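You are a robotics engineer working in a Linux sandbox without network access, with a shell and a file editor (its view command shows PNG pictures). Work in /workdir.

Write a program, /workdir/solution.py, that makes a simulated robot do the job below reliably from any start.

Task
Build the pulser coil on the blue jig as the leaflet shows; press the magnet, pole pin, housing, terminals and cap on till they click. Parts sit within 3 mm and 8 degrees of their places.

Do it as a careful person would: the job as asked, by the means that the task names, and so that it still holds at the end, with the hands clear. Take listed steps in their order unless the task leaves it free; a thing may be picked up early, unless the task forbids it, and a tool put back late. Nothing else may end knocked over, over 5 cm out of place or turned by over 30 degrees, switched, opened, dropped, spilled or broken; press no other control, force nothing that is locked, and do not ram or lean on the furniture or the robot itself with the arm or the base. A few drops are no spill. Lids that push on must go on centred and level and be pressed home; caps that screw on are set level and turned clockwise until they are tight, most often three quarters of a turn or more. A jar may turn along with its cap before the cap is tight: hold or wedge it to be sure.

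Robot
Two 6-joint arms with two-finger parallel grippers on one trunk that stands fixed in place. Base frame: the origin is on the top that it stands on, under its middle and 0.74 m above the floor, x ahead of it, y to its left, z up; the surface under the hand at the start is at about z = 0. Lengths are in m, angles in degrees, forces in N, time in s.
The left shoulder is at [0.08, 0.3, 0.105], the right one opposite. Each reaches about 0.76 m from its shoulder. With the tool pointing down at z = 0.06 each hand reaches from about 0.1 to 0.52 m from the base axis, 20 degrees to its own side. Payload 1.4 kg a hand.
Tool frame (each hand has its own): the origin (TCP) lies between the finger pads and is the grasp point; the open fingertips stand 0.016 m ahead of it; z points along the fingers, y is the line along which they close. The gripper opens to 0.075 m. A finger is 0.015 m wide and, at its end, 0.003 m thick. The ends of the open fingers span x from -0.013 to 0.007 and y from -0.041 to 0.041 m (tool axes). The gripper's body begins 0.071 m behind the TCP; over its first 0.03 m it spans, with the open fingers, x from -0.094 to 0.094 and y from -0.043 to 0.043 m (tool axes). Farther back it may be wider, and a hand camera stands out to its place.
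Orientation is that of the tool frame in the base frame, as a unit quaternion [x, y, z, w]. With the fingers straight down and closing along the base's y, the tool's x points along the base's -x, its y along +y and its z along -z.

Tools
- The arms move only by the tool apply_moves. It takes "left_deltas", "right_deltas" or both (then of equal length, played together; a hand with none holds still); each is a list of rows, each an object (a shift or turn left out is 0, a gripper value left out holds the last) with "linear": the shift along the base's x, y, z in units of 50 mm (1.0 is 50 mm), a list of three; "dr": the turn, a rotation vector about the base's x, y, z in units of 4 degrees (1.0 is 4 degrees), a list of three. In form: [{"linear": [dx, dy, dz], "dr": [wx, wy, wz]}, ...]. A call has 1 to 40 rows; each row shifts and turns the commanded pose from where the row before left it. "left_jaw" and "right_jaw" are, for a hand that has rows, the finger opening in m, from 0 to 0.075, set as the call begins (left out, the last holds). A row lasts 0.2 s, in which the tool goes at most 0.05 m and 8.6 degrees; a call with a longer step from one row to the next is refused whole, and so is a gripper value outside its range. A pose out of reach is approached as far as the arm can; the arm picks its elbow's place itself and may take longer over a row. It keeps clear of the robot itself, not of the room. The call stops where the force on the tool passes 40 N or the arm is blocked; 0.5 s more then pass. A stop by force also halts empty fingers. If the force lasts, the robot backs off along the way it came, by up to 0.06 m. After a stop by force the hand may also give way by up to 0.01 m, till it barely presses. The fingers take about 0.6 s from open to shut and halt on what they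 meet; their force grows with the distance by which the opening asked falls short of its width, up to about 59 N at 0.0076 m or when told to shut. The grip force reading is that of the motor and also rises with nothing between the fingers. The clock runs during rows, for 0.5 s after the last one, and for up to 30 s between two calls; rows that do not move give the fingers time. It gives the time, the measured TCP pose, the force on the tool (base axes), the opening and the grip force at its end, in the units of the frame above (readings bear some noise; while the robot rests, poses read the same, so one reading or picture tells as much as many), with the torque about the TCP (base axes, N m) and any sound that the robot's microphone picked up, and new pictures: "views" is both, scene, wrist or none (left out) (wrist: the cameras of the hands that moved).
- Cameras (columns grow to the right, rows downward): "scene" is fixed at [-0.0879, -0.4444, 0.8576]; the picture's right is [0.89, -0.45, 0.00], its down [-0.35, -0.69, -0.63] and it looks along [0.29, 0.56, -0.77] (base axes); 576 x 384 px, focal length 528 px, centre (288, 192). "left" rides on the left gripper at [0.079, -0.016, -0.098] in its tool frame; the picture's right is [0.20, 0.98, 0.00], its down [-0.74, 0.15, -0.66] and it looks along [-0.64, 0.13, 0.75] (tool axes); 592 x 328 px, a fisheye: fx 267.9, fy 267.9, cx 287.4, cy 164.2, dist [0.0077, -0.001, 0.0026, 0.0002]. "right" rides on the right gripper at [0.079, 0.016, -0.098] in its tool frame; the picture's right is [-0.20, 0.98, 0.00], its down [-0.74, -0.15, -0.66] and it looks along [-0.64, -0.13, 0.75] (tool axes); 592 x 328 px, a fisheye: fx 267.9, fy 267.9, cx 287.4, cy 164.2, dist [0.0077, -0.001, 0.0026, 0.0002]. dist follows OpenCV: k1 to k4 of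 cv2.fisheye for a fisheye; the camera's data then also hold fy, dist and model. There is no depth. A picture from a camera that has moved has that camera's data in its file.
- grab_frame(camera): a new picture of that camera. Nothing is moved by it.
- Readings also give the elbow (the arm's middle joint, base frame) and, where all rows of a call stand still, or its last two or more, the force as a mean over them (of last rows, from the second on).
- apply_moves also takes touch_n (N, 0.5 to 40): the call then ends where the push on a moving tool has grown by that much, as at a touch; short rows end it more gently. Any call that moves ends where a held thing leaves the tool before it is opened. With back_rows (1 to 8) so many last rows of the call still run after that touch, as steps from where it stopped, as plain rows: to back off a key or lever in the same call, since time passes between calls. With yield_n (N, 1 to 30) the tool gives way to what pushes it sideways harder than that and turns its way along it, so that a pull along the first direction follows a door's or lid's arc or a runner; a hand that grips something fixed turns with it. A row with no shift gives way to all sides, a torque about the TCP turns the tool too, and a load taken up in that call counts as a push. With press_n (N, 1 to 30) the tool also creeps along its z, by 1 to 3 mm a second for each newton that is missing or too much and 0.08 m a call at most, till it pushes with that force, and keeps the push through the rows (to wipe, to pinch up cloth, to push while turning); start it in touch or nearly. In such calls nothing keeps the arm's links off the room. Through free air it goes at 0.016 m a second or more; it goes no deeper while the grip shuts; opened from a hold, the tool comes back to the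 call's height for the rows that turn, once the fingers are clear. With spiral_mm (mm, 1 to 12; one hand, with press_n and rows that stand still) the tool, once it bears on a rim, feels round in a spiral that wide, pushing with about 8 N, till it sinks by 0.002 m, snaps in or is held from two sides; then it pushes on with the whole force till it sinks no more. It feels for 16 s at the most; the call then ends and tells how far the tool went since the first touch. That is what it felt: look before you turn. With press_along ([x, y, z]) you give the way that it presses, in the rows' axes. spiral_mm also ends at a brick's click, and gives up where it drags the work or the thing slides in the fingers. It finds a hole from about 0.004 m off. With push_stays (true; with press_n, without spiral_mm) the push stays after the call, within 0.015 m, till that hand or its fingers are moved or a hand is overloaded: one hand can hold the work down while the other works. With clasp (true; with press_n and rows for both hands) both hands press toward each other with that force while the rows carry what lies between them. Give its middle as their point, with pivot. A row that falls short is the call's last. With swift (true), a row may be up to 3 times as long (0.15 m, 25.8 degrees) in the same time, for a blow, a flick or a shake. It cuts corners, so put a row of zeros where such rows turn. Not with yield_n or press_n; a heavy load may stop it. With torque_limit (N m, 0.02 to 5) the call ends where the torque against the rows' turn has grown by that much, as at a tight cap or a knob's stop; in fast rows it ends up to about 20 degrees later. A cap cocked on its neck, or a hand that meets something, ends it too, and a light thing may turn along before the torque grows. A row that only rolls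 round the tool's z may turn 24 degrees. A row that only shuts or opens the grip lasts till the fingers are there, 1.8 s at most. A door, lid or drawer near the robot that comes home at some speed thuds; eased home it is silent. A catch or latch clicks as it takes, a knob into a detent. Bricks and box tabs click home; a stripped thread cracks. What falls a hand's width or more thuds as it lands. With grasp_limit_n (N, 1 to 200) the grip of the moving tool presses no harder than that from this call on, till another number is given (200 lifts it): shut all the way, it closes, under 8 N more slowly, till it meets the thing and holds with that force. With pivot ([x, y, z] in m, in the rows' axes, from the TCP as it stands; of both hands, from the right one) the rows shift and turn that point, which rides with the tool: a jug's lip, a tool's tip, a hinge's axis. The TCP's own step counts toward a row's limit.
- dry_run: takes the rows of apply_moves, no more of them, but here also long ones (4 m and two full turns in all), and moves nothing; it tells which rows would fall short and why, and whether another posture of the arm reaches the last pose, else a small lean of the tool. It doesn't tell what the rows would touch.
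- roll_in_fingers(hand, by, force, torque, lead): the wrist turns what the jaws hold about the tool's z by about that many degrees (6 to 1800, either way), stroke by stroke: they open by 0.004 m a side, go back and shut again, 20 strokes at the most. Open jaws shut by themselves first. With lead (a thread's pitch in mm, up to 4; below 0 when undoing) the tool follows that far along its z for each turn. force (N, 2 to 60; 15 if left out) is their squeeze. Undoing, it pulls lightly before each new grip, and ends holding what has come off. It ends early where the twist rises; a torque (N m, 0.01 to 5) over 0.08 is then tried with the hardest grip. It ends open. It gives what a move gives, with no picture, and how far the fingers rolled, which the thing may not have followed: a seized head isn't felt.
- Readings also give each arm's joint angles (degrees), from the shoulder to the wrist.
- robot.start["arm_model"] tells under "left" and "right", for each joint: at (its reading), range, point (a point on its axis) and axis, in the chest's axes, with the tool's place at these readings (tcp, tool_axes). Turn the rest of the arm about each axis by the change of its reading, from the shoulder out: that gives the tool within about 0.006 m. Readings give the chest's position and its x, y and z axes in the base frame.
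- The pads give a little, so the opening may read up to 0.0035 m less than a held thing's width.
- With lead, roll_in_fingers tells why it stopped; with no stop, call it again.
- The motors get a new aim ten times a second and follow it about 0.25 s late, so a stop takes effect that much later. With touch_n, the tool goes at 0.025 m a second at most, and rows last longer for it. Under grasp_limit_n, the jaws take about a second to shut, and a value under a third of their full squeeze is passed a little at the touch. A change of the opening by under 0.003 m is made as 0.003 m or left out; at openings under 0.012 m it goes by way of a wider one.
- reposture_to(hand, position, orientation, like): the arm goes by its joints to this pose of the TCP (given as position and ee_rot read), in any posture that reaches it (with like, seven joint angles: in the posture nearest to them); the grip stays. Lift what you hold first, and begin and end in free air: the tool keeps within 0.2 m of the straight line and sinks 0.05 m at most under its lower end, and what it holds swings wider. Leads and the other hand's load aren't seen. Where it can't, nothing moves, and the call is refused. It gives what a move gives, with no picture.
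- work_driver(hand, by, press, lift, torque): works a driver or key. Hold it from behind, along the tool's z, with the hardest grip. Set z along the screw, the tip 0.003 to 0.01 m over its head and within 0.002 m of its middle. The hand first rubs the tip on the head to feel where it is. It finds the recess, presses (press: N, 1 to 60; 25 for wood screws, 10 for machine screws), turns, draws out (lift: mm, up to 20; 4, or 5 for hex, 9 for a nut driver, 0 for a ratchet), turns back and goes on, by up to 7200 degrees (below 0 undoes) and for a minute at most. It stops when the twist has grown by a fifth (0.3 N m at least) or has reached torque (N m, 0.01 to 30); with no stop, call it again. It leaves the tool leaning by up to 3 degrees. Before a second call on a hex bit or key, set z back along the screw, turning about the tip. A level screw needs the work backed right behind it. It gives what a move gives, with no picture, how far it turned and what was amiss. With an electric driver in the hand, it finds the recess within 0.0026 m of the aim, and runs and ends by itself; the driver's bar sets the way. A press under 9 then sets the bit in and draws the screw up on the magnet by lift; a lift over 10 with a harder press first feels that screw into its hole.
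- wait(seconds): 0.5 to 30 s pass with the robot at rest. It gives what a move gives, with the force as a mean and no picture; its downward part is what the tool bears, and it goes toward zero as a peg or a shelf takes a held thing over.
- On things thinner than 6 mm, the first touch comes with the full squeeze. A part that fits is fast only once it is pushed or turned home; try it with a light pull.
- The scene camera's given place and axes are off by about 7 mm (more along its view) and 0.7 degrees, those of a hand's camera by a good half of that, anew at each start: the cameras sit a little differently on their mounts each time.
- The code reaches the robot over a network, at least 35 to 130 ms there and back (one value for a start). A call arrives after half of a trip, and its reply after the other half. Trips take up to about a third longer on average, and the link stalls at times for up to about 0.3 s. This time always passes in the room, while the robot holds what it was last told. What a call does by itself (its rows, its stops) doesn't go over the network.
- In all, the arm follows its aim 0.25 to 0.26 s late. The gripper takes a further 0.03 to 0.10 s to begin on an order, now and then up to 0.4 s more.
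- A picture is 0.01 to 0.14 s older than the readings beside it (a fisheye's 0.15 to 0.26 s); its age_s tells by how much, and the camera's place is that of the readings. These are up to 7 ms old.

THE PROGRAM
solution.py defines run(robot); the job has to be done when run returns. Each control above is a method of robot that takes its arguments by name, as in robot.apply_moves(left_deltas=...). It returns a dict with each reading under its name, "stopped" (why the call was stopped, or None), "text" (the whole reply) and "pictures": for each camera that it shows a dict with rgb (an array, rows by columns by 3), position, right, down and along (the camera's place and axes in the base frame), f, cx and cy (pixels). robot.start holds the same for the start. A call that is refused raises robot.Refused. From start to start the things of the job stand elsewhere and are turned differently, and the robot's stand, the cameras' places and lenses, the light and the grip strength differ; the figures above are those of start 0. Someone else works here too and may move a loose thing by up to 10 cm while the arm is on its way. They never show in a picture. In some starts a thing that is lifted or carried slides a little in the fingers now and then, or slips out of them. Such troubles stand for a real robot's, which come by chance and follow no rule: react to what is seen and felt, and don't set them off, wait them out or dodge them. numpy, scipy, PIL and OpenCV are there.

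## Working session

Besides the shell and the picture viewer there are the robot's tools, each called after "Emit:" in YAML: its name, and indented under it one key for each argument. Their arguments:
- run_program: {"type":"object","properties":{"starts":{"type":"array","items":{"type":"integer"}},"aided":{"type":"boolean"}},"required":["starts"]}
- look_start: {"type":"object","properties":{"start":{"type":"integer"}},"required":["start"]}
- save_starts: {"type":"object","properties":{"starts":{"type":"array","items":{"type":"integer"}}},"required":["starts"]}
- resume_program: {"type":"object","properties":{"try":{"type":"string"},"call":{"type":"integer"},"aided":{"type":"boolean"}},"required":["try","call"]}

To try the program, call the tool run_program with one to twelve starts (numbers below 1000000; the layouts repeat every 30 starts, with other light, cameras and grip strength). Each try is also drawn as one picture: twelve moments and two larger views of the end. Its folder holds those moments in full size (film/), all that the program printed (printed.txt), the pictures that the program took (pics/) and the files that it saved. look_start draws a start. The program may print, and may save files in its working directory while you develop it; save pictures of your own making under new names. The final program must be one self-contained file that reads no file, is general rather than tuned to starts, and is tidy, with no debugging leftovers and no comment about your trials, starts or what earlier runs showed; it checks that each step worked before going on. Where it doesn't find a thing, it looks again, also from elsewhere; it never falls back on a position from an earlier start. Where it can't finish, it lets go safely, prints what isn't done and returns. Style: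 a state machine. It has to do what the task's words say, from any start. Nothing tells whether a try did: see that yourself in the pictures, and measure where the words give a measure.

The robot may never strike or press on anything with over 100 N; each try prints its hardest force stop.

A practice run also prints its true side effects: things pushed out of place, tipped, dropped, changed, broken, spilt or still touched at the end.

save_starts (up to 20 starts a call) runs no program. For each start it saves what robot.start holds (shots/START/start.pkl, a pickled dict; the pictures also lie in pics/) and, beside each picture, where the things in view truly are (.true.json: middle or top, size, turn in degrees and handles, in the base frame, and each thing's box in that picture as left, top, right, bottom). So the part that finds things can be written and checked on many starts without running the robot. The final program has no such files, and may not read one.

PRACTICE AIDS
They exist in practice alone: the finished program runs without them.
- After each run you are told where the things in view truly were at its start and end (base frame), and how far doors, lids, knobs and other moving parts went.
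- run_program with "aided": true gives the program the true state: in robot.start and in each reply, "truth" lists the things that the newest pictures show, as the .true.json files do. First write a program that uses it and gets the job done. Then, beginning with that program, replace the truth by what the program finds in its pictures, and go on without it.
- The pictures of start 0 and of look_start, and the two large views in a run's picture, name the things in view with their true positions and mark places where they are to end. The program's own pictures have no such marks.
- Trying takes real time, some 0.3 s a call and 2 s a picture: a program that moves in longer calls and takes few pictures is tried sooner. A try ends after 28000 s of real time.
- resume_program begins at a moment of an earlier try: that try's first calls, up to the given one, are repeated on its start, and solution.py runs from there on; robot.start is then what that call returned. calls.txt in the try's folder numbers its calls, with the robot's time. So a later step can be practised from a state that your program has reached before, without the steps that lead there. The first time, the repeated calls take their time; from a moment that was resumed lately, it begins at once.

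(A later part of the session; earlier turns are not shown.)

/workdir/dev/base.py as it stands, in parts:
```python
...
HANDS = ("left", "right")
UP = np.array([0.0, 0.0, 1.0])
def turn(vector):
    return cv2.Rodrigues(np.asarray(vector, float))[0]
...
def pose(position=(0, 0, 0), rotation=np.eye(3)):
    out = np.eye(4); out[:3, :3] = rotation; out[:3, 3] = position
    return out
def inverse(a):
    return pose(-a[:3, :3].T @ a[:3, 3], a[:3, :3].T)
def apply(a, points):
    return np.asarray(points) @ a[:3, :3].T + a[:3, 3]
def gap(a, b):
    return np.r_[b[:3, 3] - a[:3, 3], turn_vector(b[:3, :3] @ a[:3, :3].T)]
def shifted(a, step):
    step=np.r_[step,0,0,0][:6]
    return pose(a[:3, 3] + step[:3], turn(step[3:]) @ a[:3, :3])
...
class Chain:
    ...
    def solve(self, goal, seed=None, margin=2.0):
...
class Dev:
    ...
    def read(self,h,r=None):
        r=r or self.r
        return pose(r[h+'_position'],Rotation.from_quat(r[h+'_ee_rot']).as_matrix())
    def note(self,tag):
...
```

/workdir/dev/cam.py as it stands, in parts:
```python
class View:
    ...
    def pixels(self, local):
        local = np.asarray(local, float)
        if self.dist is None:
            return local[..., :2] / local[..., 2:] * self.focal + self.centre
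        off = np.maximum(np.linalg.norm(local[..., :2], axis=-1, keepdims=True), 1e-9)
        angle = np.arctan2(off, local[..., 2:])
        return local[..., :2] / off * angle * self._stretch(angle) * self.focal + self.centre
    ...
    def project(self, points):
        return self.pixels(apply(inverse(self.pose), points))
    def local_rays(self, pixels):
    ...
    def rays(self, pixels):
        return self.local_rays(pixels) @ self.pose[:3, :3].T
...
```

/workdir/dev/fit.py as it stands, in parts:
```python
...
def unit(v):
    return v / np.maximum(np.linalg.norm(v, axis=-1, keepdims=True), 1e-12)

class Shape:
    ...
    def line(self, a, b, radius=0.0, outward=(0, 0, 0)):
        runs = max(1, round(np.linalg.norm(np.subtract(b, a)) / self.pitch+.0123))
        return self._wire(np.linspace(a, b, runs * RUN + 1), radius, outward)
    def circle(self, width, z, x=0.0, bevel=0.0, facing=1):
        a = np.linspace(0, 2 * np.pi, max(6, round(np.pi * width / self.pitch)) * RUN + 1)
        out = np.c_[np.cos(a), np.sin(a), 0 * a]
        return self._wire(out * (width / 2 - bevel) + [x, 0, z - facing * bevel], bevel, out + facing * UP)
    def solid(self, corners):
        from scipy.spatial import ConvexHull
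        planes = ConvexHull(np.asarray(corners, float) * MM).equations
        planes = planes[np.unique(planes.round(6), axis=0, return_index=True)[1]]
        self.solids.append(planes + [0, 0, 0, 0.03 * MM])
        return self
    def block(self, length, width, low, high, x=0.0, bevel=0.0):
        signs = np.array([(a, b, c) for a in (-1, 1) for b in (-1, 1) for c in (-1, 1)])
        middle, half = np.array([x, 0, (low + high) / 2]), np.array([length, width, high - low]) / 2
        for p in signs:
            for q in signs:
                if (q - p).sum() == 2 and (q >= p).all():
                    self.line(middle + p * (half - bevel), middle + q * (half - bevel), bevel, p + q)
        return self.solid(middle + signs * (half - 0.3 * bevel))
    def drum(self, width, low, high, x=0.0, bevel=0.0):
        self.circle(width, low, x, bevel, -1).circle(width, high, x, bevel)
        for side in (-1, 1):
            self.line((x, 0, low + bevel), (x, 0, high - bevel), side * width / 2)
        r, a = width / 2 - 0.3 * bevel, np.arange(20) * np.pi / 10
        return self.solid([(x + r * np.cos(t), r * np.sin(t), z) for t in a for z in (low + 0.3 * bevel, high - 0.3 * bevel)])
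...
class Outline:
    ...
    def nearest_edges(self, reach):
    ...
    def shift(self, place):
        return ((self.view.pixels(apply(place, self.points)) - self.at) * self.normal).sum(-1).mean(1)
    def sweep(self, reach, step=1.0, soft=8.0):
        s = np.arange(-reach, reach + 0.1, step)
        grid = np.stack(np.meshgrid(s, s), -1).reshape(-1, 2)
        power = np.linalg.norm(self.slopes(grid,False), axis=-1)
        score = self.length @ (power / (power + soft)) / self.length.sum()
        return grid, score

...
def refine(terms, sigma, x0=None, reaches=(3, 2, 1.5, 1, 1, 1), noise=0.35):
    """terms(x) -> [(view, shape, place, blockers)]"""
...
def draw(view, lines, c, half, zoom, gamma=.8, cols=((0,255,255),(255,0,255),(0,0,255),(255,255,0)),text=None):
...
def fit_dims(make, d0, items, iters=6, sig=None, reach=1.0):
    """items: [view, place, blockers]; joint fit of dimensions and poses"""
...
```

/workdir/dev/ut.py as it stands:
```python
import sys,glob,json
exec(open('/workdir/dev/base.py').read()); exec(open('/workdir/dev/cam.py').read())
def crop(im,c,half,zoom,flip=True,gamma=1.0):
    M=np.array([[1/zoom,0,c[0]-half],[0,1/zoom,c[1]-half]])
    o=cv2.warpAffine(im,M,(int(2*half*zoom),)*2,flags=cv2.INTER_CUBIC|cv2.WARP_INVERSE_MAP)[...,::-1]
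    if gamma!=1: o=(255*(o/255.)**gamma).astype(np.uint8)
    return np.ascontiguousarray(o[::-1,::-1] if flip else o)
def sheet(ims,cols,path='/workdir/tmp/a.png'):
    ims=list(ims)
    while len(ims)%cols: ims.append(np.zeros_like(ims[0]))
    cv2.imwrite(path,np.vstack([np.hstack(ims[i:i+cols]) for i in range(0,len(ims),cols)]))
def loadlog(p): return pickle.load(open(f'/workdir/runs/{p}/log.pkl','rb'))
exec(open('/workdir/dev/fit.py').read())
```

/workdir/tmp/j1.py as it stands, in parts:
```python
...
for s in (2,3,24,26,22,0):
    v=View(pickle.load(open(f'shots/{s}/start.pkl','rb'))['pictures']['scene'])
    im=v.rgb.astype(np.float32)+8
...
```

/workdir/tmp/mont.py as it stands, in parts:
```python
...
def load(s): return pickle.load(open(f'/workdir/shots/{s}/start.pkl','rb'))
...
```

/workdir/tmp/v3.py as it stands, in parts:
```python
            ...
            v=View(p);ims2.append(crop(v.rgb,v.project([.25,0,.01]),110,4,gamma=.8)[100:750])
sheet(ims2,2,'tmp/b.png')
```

```bash
cd /workdir; cat >> dev/fit.py <<'E'

def aimed(view, place, shift):
    ray = view.local_rays(view.pixels(place[:3, 3]) + shift)
    return pose(rotation=turn(np.cross(unit(place[:3, 3]), ray))) @ place
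E
cat > tmp/p1.py <<'E'
exec(open('dev/ut.py').read())
def bracket(d):
    s=Shape(2.5).block(d[0],d[1],0,d[2]).block(d[3],d[4],d[14],d[5],bevel=.6).drum(d[6],d[5],d[7]).circle(d[8],d[7])
    for e in (-1,1): s.circle(d[9],d[2],e*d[10]).block(d[11],d[12],d[5]-.6,d[15],e*d[13],bevel=.6)
    return s
def housing(d):
    s=Shape().block(d[0],d[1],0,d[2]).circle(d[3],d[2])
    for e in (-1,1): s.circle(d[4],d[2],e*d[5])
    return s
M={'coil bracket':(bracket,[82,18,2,46,29,7,20,12,15,5.5,33,6,24,17,2,12],[.001]+[1]*15),
 'coil housing':(housing,[45,29,30.5,8,4.5,15],[.001]+[1]*5),
 'wound bobbin':(lambda d:Shape(2.5).drum(d[0],0,d[1]).drum(d[2],d[1],d[3]-d[1]).drum(d[0],d[3]-d[1],d[3]).circle(d[4],d[3]),[22,1,20,13,7.6],[.001,.3,1,1,1]),
 'round magnet':(lambda d:Shape(2.5).drum(d[0],0,d[1],bevel=d[2]),[14,10,.7],[.001,1,.3]),
 'red pole cap':(lambda d:Shape(2.5).drum(d[0],0,d[1],bevel=d[2]),[14,12,.7],[.001,1,.3]),
 'pole pin':(lambda d:Shape(2.5).drum(d[0],0,d[1]).drum(d[2],d[1],d[3]-d[4]).circle(d[5],d[3]),[14,2.5,7,25,1.2,5],[.001,1,1,.3,.5,1]),
 'green terminal':(lambda d:Shape(2.5).drum(d[0],d[1],d[2],bevel=.5).drum(d[3],0,d[1]+1,bevel=1).drum(d[4],d[2]-1,d[5],bevel=1),[11,7,18,4,4,25],[.3,1,1,1,1,.3])}
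logs=[loadlog(f'006_start{s}') for s in (25,14,21)]
ims=[]
for n,(mk,d0,sg) in M.items():
    items=[];S=mk(d0)
    for L in logs:
        t={t['name']:t for t in L[0]['r']['truth']}[n]
        for l in L:
            if l['tag']!=n or 'reach' in l['r']['text']: continue
            v=View(list(l['r']['pictures'].values())[0]);best=None
            Rs=[turn(UP*np.radians(t['yaw']+a)) for a in (-4,-2,0,2,4)] if t['tilt']<5 else [turn(UP*np.radians(a))@turn([np.radians(t['tilt']),0,0]) for a in range(0,360,6)]
            for R in Rs:
                T=inverse(v.pose)@pose(t['centre'],R)@pose([0,0,-t['size'][2]/2])
                o=Outline(v,S,T)
                g,sc=o.sweep(22,1)
                if best is None or sc.max()>best[0]: best=(sc.max(),aimed(v,T,g[sc.argmax()]))
            T=best[1]
            x,info,sc,lines=refine(lambda x:[(v,S,shifted(T,x),())],[.005]*3+[.06]*3,reaches=(2,1.5,1,1,1,1))
            if sc>.4: items.append([v,shifted(T,x),()])
            print(round(sc,2),end=' ')
    print(n);d=fit_dims(mk,d0,items,iters=12,sig=sg,reach=.8)
    for v,T,_ in items[-5:-2] if 'coil' in n else items[2:6:2]:
        c=v.pixels(apply(T,[0,0,.01]))
        ims.append(draw(v,[Outline(v,mk(d),T)],c,*((75,3) if 'coil' in n else (37.5,6))))
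sheet(ims,4)
E
time python3 tmp/p1.py
```

```text
0.46 0.33 0.44 0.45 0.52 0.48 0.37 0.26 0.21 coil bracket
dims [82.   17.52  2.11 45.16 29.14  7.21 20.54 12.26 14.95  6.28 34.12  6.93 23.38 16.19  3.25 12.13] +- [0.   0.06 0.09 0.06 0.06 0.1  0.05 0.1  0.06 0.07 0.06 0.04 0.1  0.03 0.11 0.1 ] med res 0.226
0.63 0.37 0.63 0.77 0.28 0.62 0.63 coil housing
dims [45.   28.89 30.27  8.1   4.07 15.57] +- [0.   0.05 0.07 0.08 0.08 0.06] med res 0.118
0.74 0.61 0.64 0.56 0.56 0.54 0.2 0.59 wound bobbin
dims [22.    0.05 19.07 11.86  7.38] +- [0.   0.04 0.06 0.09 0.06] med res 0.193
0.29 0.18 0.68 0.24 0.18 round magnet
dims [14.    9.63  0.79] +- [0.   0.82 0.28] med res 0.137
0.79 0.25 0.81 0.23 0.25 0.23 0.78 0.84 red pole cap
dims [14.   12.22  0.47] +- [0.   0.33 0.22] med res 0.09
0.23 0.39 0.22 0.49 0.61 0.7 0.35 0.4 0.66 pole pin
dims [14.    2.84  6.81 24.99  0.93  5.06] +- [0.   0.1  0.06 0.24 0.1  0.1 ] med res 0.152
0.4 0.55 0.62 0.54 0.41 0.43 0.36 0.62 0.58 green terminal
dims [10.72  6.68 17.74  3.43  3.18 25.18] +- [0.15 0.23 0.23 0.29 0.11 0.26] med res 0.272
real	0m24.391s
user	0m31.414s
sys	0m1.412s
```

View /workdir/tmp/a.png

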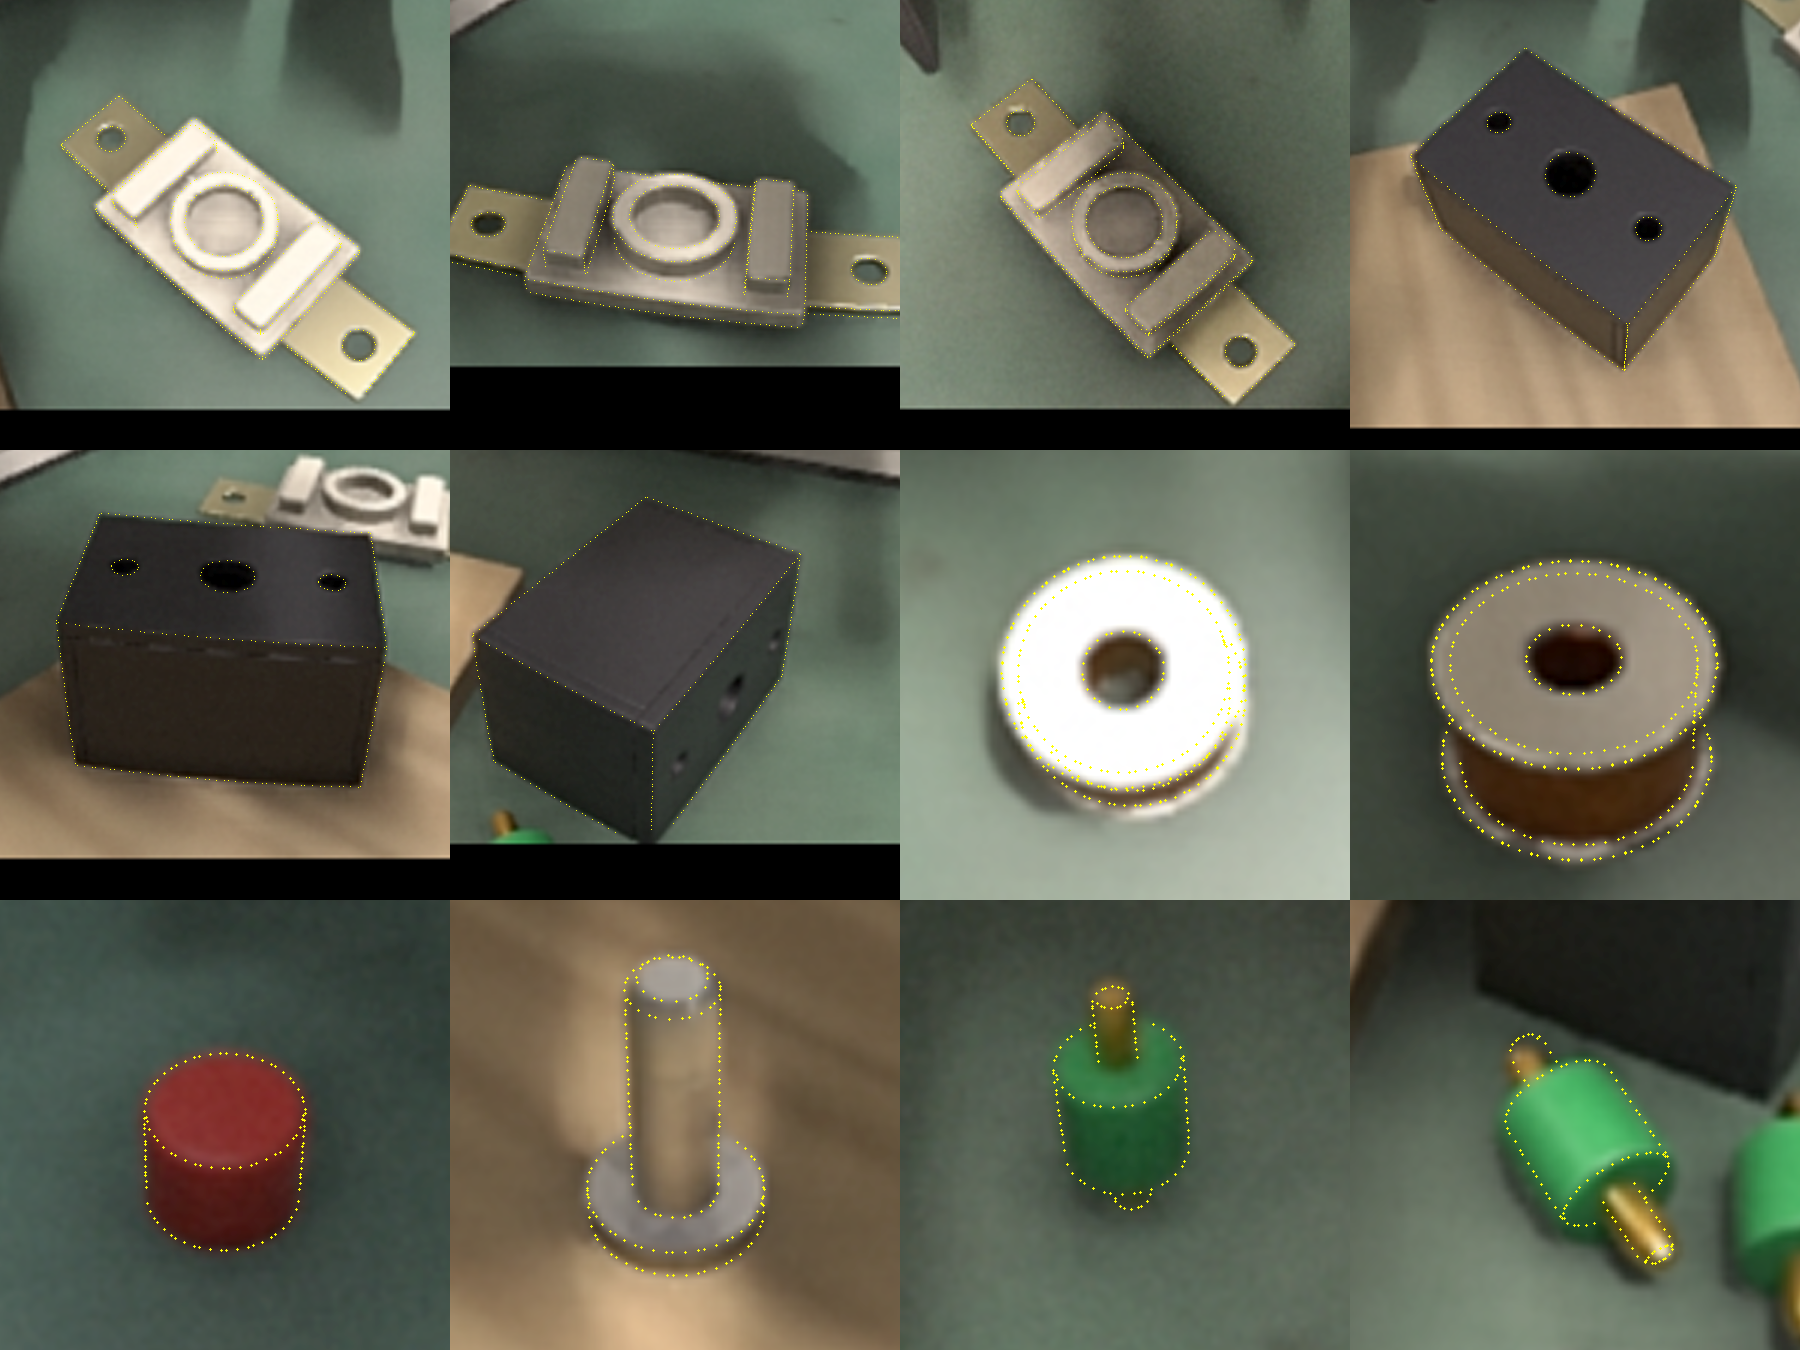

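```bash
cd /workdir
cat > tmp/f1.py <<'E'
exec(open('dev/ut.py').read())
L=[l for l in loadlog('006_start21') if l['tag']=='jaw']
ims=[]
for l in (L[4],L[7]):
    v=View(l['r']['pictures']['left']);im=crop(v.rgb,(290,210),150,3,False,.5)[100:810]
    for x in range(150,440,25): cv2.putText(im,str(x),((x-140)*3,12),0,.4,(0,0,255));cv2.line(im,((x-140)*3,0),((x-140)*3,20),(0,0,255))
    for y in range(100,330,25): cv2.putText(im,str(y),(0,(y-60)*3-100),0,.4,(0,0,255));cv2.line(im,(0,(y-60)*3-100),(20,(y-60)*3-100),(0,0,255))
    ims.append(im)
sheet(ims,2)
ims=[]
for s,h in ((6,'right'),(19,'right'),(10,'right'),(9,'left')):
    d=pickle.load(open(f'shots/{s}/start.pkl','rb'));v=View(d['pictures']['scene'])
    ims.append(crop(v.rgb,v.project(np.array(d[h+'_position'])+[0.01,0,.07]),75,3,False,.5))
sheet(ims,4,'tmp/b.png')
E
python3 tmp/f1.py
```

```text
(no output)
```

View /workdir/tmp/a.png

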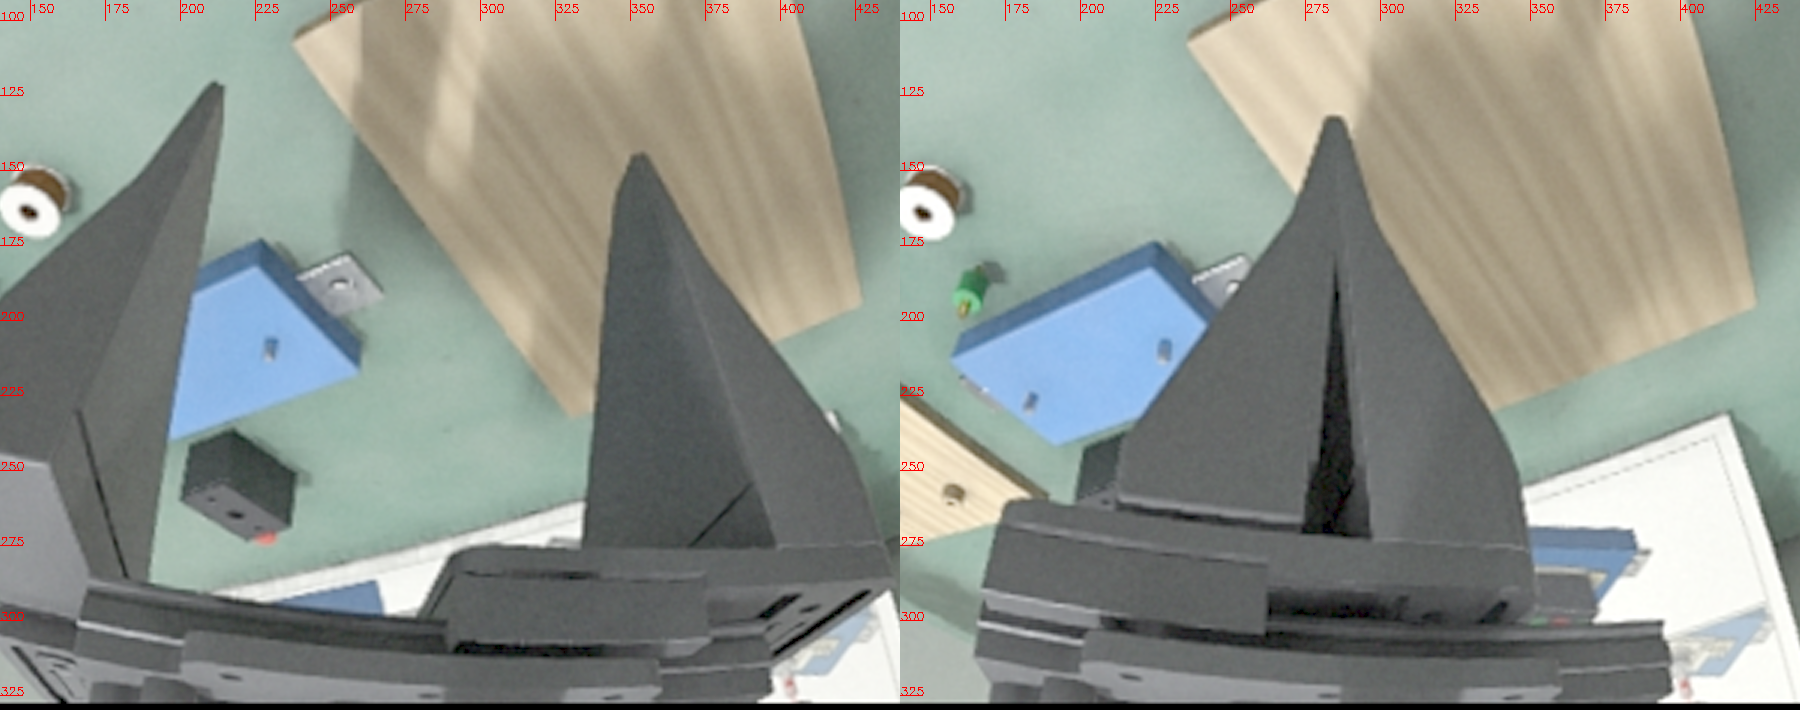

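View /workdir/tmp/b.png

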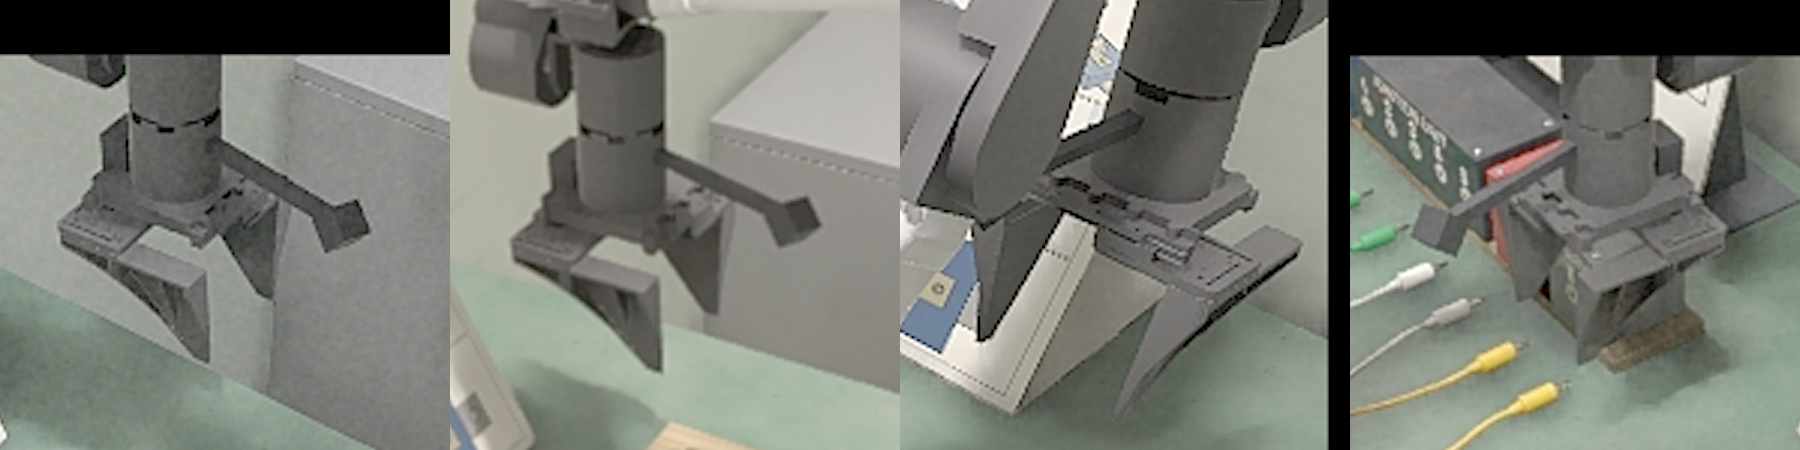

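```bash
cd /workdir; cat > tmp/f2.py <<'E'
exec(open('dev/ut.py').read())
data=[]
for s in range(30):
    d=pickle.load(open(f'shots/{s}/start.pkl','rb'))
    for h in HANDS: data.append((s,h,d))
for s in (25,14,21):
    for l in loadlog(f'006_start{s}'):
        if l['tag']=='jaw': data.append((s,list(l['r']['pictures'])[0],l['r']))
Ms={h:[] for h in HANDS}
for s,h,r in data:
    Ms[h].append(inverse(pose(r[h+'_position'],Rotation.from_quat(r[h+'_ee_rot']).as_matrix()))@View(r['pictures'][h]).told)
M0={h:shifted(m[0],np.mean([gap(m[0],a) for a in m],0)) for h,m in Ms.items()};print(M0)
v=View(data[0][2]['pictures']['left']);v.pose=M0['left']
def tri(a,b):
    ra,rb=v.rays(a),v.rays(b)*[1,-1,1];o=v.pose[:3,3];ob=o*[1,-1,1]
    t=np.linalg.lstsq(np.c_[ra,-rb],ob-o,rcond=None)[0];return ((o+t[0]*ra)*1e3).round(1)
def mk(d,w):
    S=Shape(4)
    for e in (-1,1):
        P=lambda x,t,z:(x,e*(w/2+t),z)
        S.line(P(d[0],d[1],16),P(d[2],d[3],d[4])).line(P(d[2],d[3],d[4]),P(d[5],d[6],-36))
        S.line(P(d[7],0,16),P(d[8],0,d[9])).line(P(d[8],0,d[9]),P(d[10],d[11],-25))
        S.line(P(d[0],0,16),P(d[0],d[1],16))
        S.line(P(d[0],0,16),P(d[2],0,d[4])).line(P(d[2],0,d[4]),P(d[5],d[12],-36))
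        S.solid([P(d[0],0,16),P(d[0],d[1],16),P(d[7],0,16),P(d[2],0,d[4]),P(d[2],d[3],d[4]),P(d[8],0,d[9]),P(d[2],d[3]-1,-30)])
    return S
print(tri((211.5,118),(353,142)),tri((214,134),(345,157)),tri((184,152),(376,180)))
for px,y in (((211.5,118),-38.5),((214,134),-37.5),((184,152),-44.5),((140,192),-56),((197,235),-38)):
    r=v.rays(px);o=v.pose[:3,3];print(px,((o+r*(y/1e3-o[1])/r[1])*1e3).round(1))
d0=np.array([4,2.4,6,7,-6,7,22,0,-4,12,-45,.5,1.])
d=d0.copy();st=[]
sig=np.array([.003]*3+[.005]*3)
for s,h,r in data:
    v=View(r['pictures'][h]);w=r[h+'_gripper_width']*1e3
    if w<10: continue
    T=inverse(M0[h]);v.blur=1.5;g,sc=Outline(v,mk(d,w),T).sweep(20);v._g=None;v.blur=.6
    T1=aimed(v,T,g[sc.argmax()])
    st.append([v,w,h,np.r_[-M0[h][:3,:3]@(T1[:3,3]-T[:3,3]),0,0,0],s])
for it,reach in enumerate((5,5,4,4,3,3,2,2,1.5,1.5,1,1,1,1)):
    H=np.eye(len(d))/25;g=-(d-d0)/25;back=[];res=[];cache={}
    for v,w,h,x,s in st:
        w=round(w,1)
        if w not in cache: cache[w]=(mk(d,w),[mk(d+e*1e-4,w) for e in np.eye(len(d))])
        S,Ss=cache[w]
        T=inverse(shifted(M0[h],x));o=Outline(v,S,T);off,pw=o.nearest_edges(reach)
        J=np.array([((v.pixels(apply(T,a.points[o.index]))-o.at)*o.normal).sum(-1).mean(1)/1e-4 for a in Ss]).T
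        P=np.array([o.shift(inverse(shifted(M0[h],x+e*1e-6)))/1e-6 for e in np.eye(6)]).T
        wt=np.minimum(o.length/6,1.5)*pw**2/(pw**2+64)/.35**2/(1+(off/reach*2)**2)**1.5
        A=P.T@(P*wt[:,None])+np.diag(sig**-2);B=P.T@(J*wt[:,None]);a=P.T@(wt*off)-x/sig**2
        H+=J.T@(J*wt[:,None])-B.T@np.linalg.solve(A,B);g+=J.T@(wt*off)-B.T@np.linalg.solve(A,a);back.append((A,B,a));res.append(np.median(np.abs(off[pw>5])))
    dd=np.linalg.solve(H,g);d+=dd
    for it_,(A,B,a) in zip(st,back): it_[3]=it_[3]+np.linalg.solve(A,a-B@dd)
print(d.round(2),np.sqrt(np.diag(np.linalg.inv(H))).round(2),np.median(res),np.max(res))
U=np.r_[[1e3]*3,[57.3]*3]
X=np.array([a[3] for a in st])*U;print(X[:60].mean(0),X[:60].std(0),np.sqrt(np.diag(np.linalg.inv(A)))*U)
for a in st:
    if a[4] in (0,3,22,21): print(a[4],a[2],round(a[1]),(a[3]*U).round(2))
sheet([draw(v,[Outline(v,mk(d,w),inverse(shifted(M0[h],x)))],np.array([290,170]),100,3,.6) for v,w,h,x,s in (st[1],st[-3],st[-1])],3)
E
python3 tmp/f2.py
```

```text
{'left': array([[ 0.2024, -0.7386, -0.643 ,  0.0786],
       [ 0.9793,  0.1525,  0.1331, -0.0163],
       [-0.0002, -0.6566,  0.7542, -0.0984],
       [ 0.    ,  0.    ,  0.    ,  1.    ]]), 'right': array([[-0.2032, -0.7387, -0.6427,  0.0786],
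       [ 0.9791, -0.1531, -0.1336,  0.0164],
       [ 0.0003, -0.6564,  0.7544, -0.0972],
       [ 0.    ,  0.    ,  0.    ,  1.    ]])}
[ -7.4 -43.3  32.7] [-16.2 -40.7  29.4] [ -6.8 -49.6  -1.5]
(211.5, 118) [  7.9 -38.5   9.4]
(214, 134) [ -3.8 -37.5  12.7]
(184, 152) [  6.2 -44.5 -16.2]
(140, 192) [  2.9 -56.  -38.3]
(197, 235) [-37.3 -38.  -27.2]
[  5.73   2.93   7.41   6.85 -12.7    7.48  16.44 -20.54 -13.68   6.84 -40.46   1.39   1.77] [0.35 0.03 0.34 0.03 0.14 0.35 0.09 0.43 0.35 0.17 0.38 0.03 0.05] 0.11975118890404701 0.7733496055006981
[-0.0717 -0.6376  0.1284 -0.1261 -0.0259  0.    ] [2.8855 2.3253 4.152  0.2982 0.2212 0.2098] [0.398  0.2002 0.4891 0.0892 0.1733 0.0973]
0 left 75 [-1.52  3.71  2.52  0.21 -0.39 -0.03]
0 right 75 [ 3.41 -2.95  3.94 -0.3   0.09  0.08]
3 left 75 [ 1.42  2.14 -2.47  0.38  0.2   0.02]
3 right 75 [-0.13 -0.82 -1.47 -0.29 -0.37  0.16]
21 left 75 [ 6.11  0.9  -3.64 -0.16 -0.01  0.11]
21 right 75 [-0.09 -3.21 -0.21 -0.09  0.24 -0.06]
22 left 75 [ 1.72 -1.89  2.03  0.4   0.38 -0.25]
22 right 75 [-2.83 -0.41  3.62 -0.27 -0.12 -0.07]
21 right 75 [-0.2  -3.2  -0.16 -0.12  0.29 -0.01]
21 right 45 [-0.57 -3.81 -0.61 -0.27  0.48 -0.24]
21 right 20 [-0.96 -3.45 -0.59 -0.12  0.5  -0.11]
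21 left 75 [ 6.11  1.05 -3.37 -0.05 -0.04  0.09]
21 left 45 [ 5.69  1.45 -3.57  0.04  0.12  0.21]
21 left 20 [ 4.5   1.7  -2.94  0.11  0.35  0.19]
```

View /workdir/tmp/a.png

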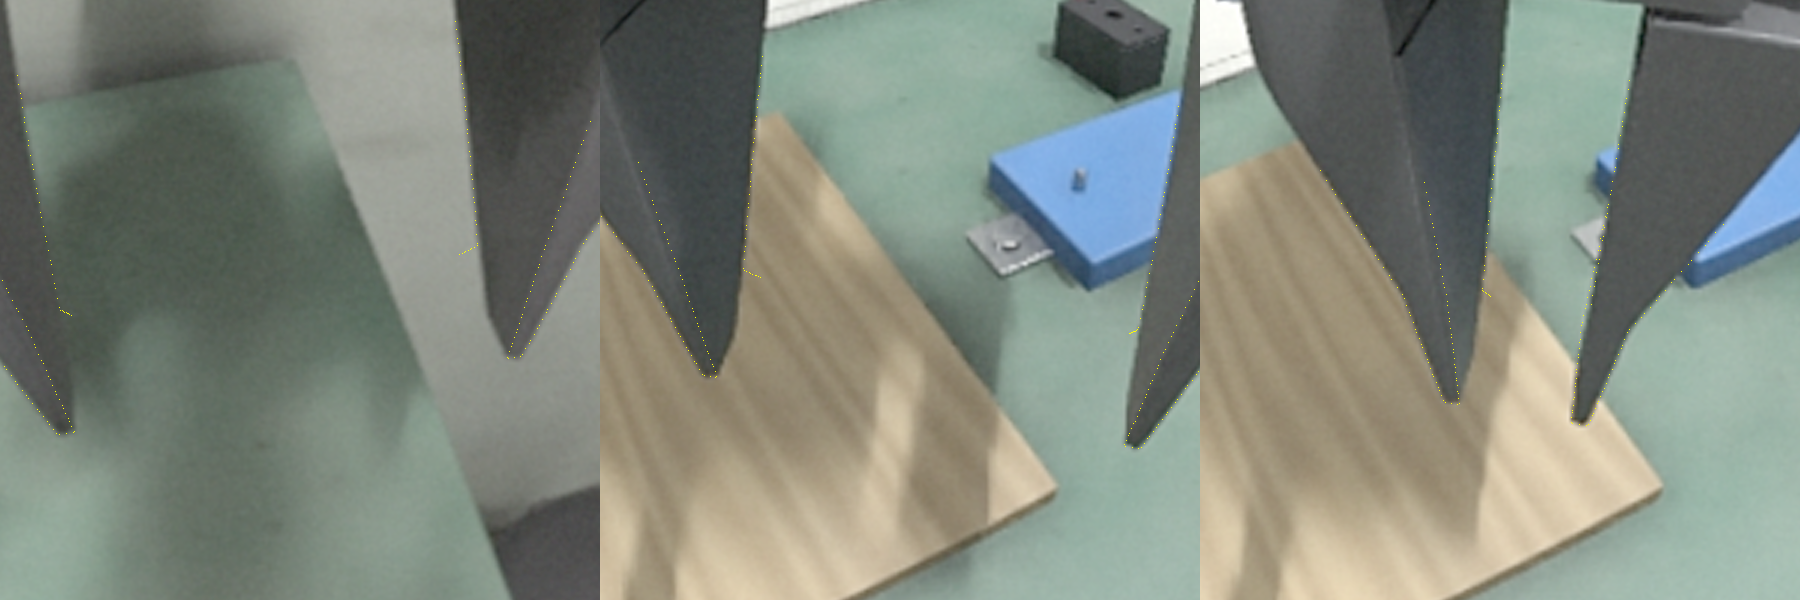

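```bash
cd /workdir; python3 - <<'E'
s=open('tmp/f2.py').read()
a=s.index('def mk(');
s=s[:a].replace(';print(M0)','')+'''
def mk(d,w):
    S=Shape(4)
    for e in (-1,1):
        P=lambda x,t,z:(x,e*(w/2+t+d[7]),z)
        S.line(P(d[0],d[1],d[13]),P(d[2],d[3],d[4])).line(P(d[2],d[3],d[4]),P(d[5],d[6],-36))
        S.line(P(d[0],0,d[13]),P(d[0],d[1],d[13]))
        if w>40 or (w>10 and e==side):
          S.line(P(d[0],0,d[13]),P(d[8],0,d[9])).line(P(d[8],0,d[9]),P(d[10],d[11],-25))
    return S
d0=np.array([5.7,2.9,7.4,6.85,-12.7,7.5,16.4,0,-2,15.5,-40,1.,1.,16])
d=d0.copy();st={}
sig=np.array([.003]*3+[.005]*3)
for s,h,r in data:
    v=View(r['pictures'][h]);w=r[h+'_gripper_width']*1e3;side=1 if h=='left' else -1
    if (s,h) not in st:
        T=inverse(M0[h]);v.blur=1.5;g,sc=Outline(v,mk(d,w),T).sweep(20);v._g=None;v.blur=.6
        T1=aimed(v,T,g[sc.argmax()]);st[s,h]=[np.r_[-M0[h][:3,:3]@(T1[:3,3]-T[:3,3]),0,0,0],[]]
    st[s,h][1].append((v,w))
for it,reach in enumerate((4,3,3,2,2,1.5,1.5,1,1,1,1,1,1)):
    H=np.eye(len(d))/(4 if it>2 else 1e-6);g=-(d-d0)/4;back=[];res=[];cache={}
    for (s,h),(x,vs) in st.items():
      A=np.diag(sig**-2);B=0;a=-x/sig**2;side=1 if h=='left' else -1
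      for v,w in vs:
        w=round(w,1)
        if (w,h) not in cache: cache[w,h]=(mk(d,w),[mk(d+e*1e-4,w) for e in np.eye(len(d))])
        S,Ss=cache[w,h]
        T=inverse(shifted(M0[h],x));o=Outline(v,S,T);off,pw=o.nearest_edges(reach)
        J=np.array([((v.pixels(apply(T,a_.points[o.index]))-o.at)*o.normal).sum(-1).mean(1)/1e-4 for a_ in Ss]).T
        P=np.array([o.shift(inverse(shifted(M0[h],x+e*1e-6)))/1e-6 for e in np.eye(6)]).T
        wt=np.minimum(o.length/6,1.5)*pw**2/(pw**2+64)/.35**2/(1+(off/reach*2)**2)**1.5
        A=A+P.T@(P*wt[:,None]);B=B+P.T@(J*wt[:,None]);a=a+P.T@(wt*off)
        H+=J.T@(J*wt[:,None]);g+=J.T@(wt*off);res.append(np.median(np.abs(off[pw>5])))
      H-=B.T@np.linalg.solve(A,B);g-=B.T@np.linalg.solve(A,a);back.append((A,B,a))
    dd=np.linalg.solve(H,g);d+=dd
    for it_,(A,B,a) in zip(st.values(),back): it_[0]=it_[0]+np.linalg.solve(A,a-B@dd)
print(d.round(2),np.sqrt(np.diag(np.linalg.inv(H))).round(2),np.median(res),np.max(res))
U=np.r_[[1e3]*3,[57.3]*3]
for h in HANDS:
    X=np.array([a[0] for k,a in st.items() if k[1]==h])*U;print(X.mean(0),X.std(0))
for k,a in st.items():
    if k[0] in (0,3,22,21): print(k,(a[0]*U).round(2))
side=1
sheet([draw(v,[Outline(v,mk(d,w),inverse(shifted(M0['left'],st[21,'left'][0])))],np.array([290,160]),50,6,.6) for v,w in st[21,'left'][1][-3:]],3)
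'''
open('tmp/f2.py','w').write(s)
E
python3 tmp/f2.py
```

```text
[  6.3    2.86   6.49   7.63 -12.11   6.53  17.56  -0.1   -6.94  14.15 -40.99   1.65   1.    14.95] [0.37 0.03 0.36 0.05 0.38 0.36 0.17 0.03 0.37 0.38 0.49 0.04 2.   0.38] 0.09911872074007988 2.069137329235673
[ 0.6399 -0.4393  0.0555 -0.1351 -0.0171  0.0849] [2.7674 2.0642 3.5833 0.2067 0.2466 0.1389]
[-0.0996 -0.9026 -0.0225 -0.0414  0.0255 -0.0931] [2.7722 2.0251 3.3201 0.212  0.2129 0.1732]
(0, 'left') [-1.41  3.18  1.93  0.03 -0.35 -0.11]
(0, 'right') [ 3.62 -2.75  3.27 -0.16  0.13  0.04]
(3, 'left') [ 1.5   1.66 -2.98  0.17  0.26 -0.02]
(3, 'right') [-0.04 -0.53 -2.06 -0.07 -0.31  0.09]
(21, 'left') [ 6.42  0.53 -3.8  -0.3  -0.1   0.07]
(21, 'right') [-0.17 -2.85 -0.97  0.09  0.41 -0.04]
(22, 'left') [ 2.28 -1.91  1.52  0.29  0.28 -0.16]
(22, 'right') [-2.87  0.17  3.    0.01  0.   -0.03]
```

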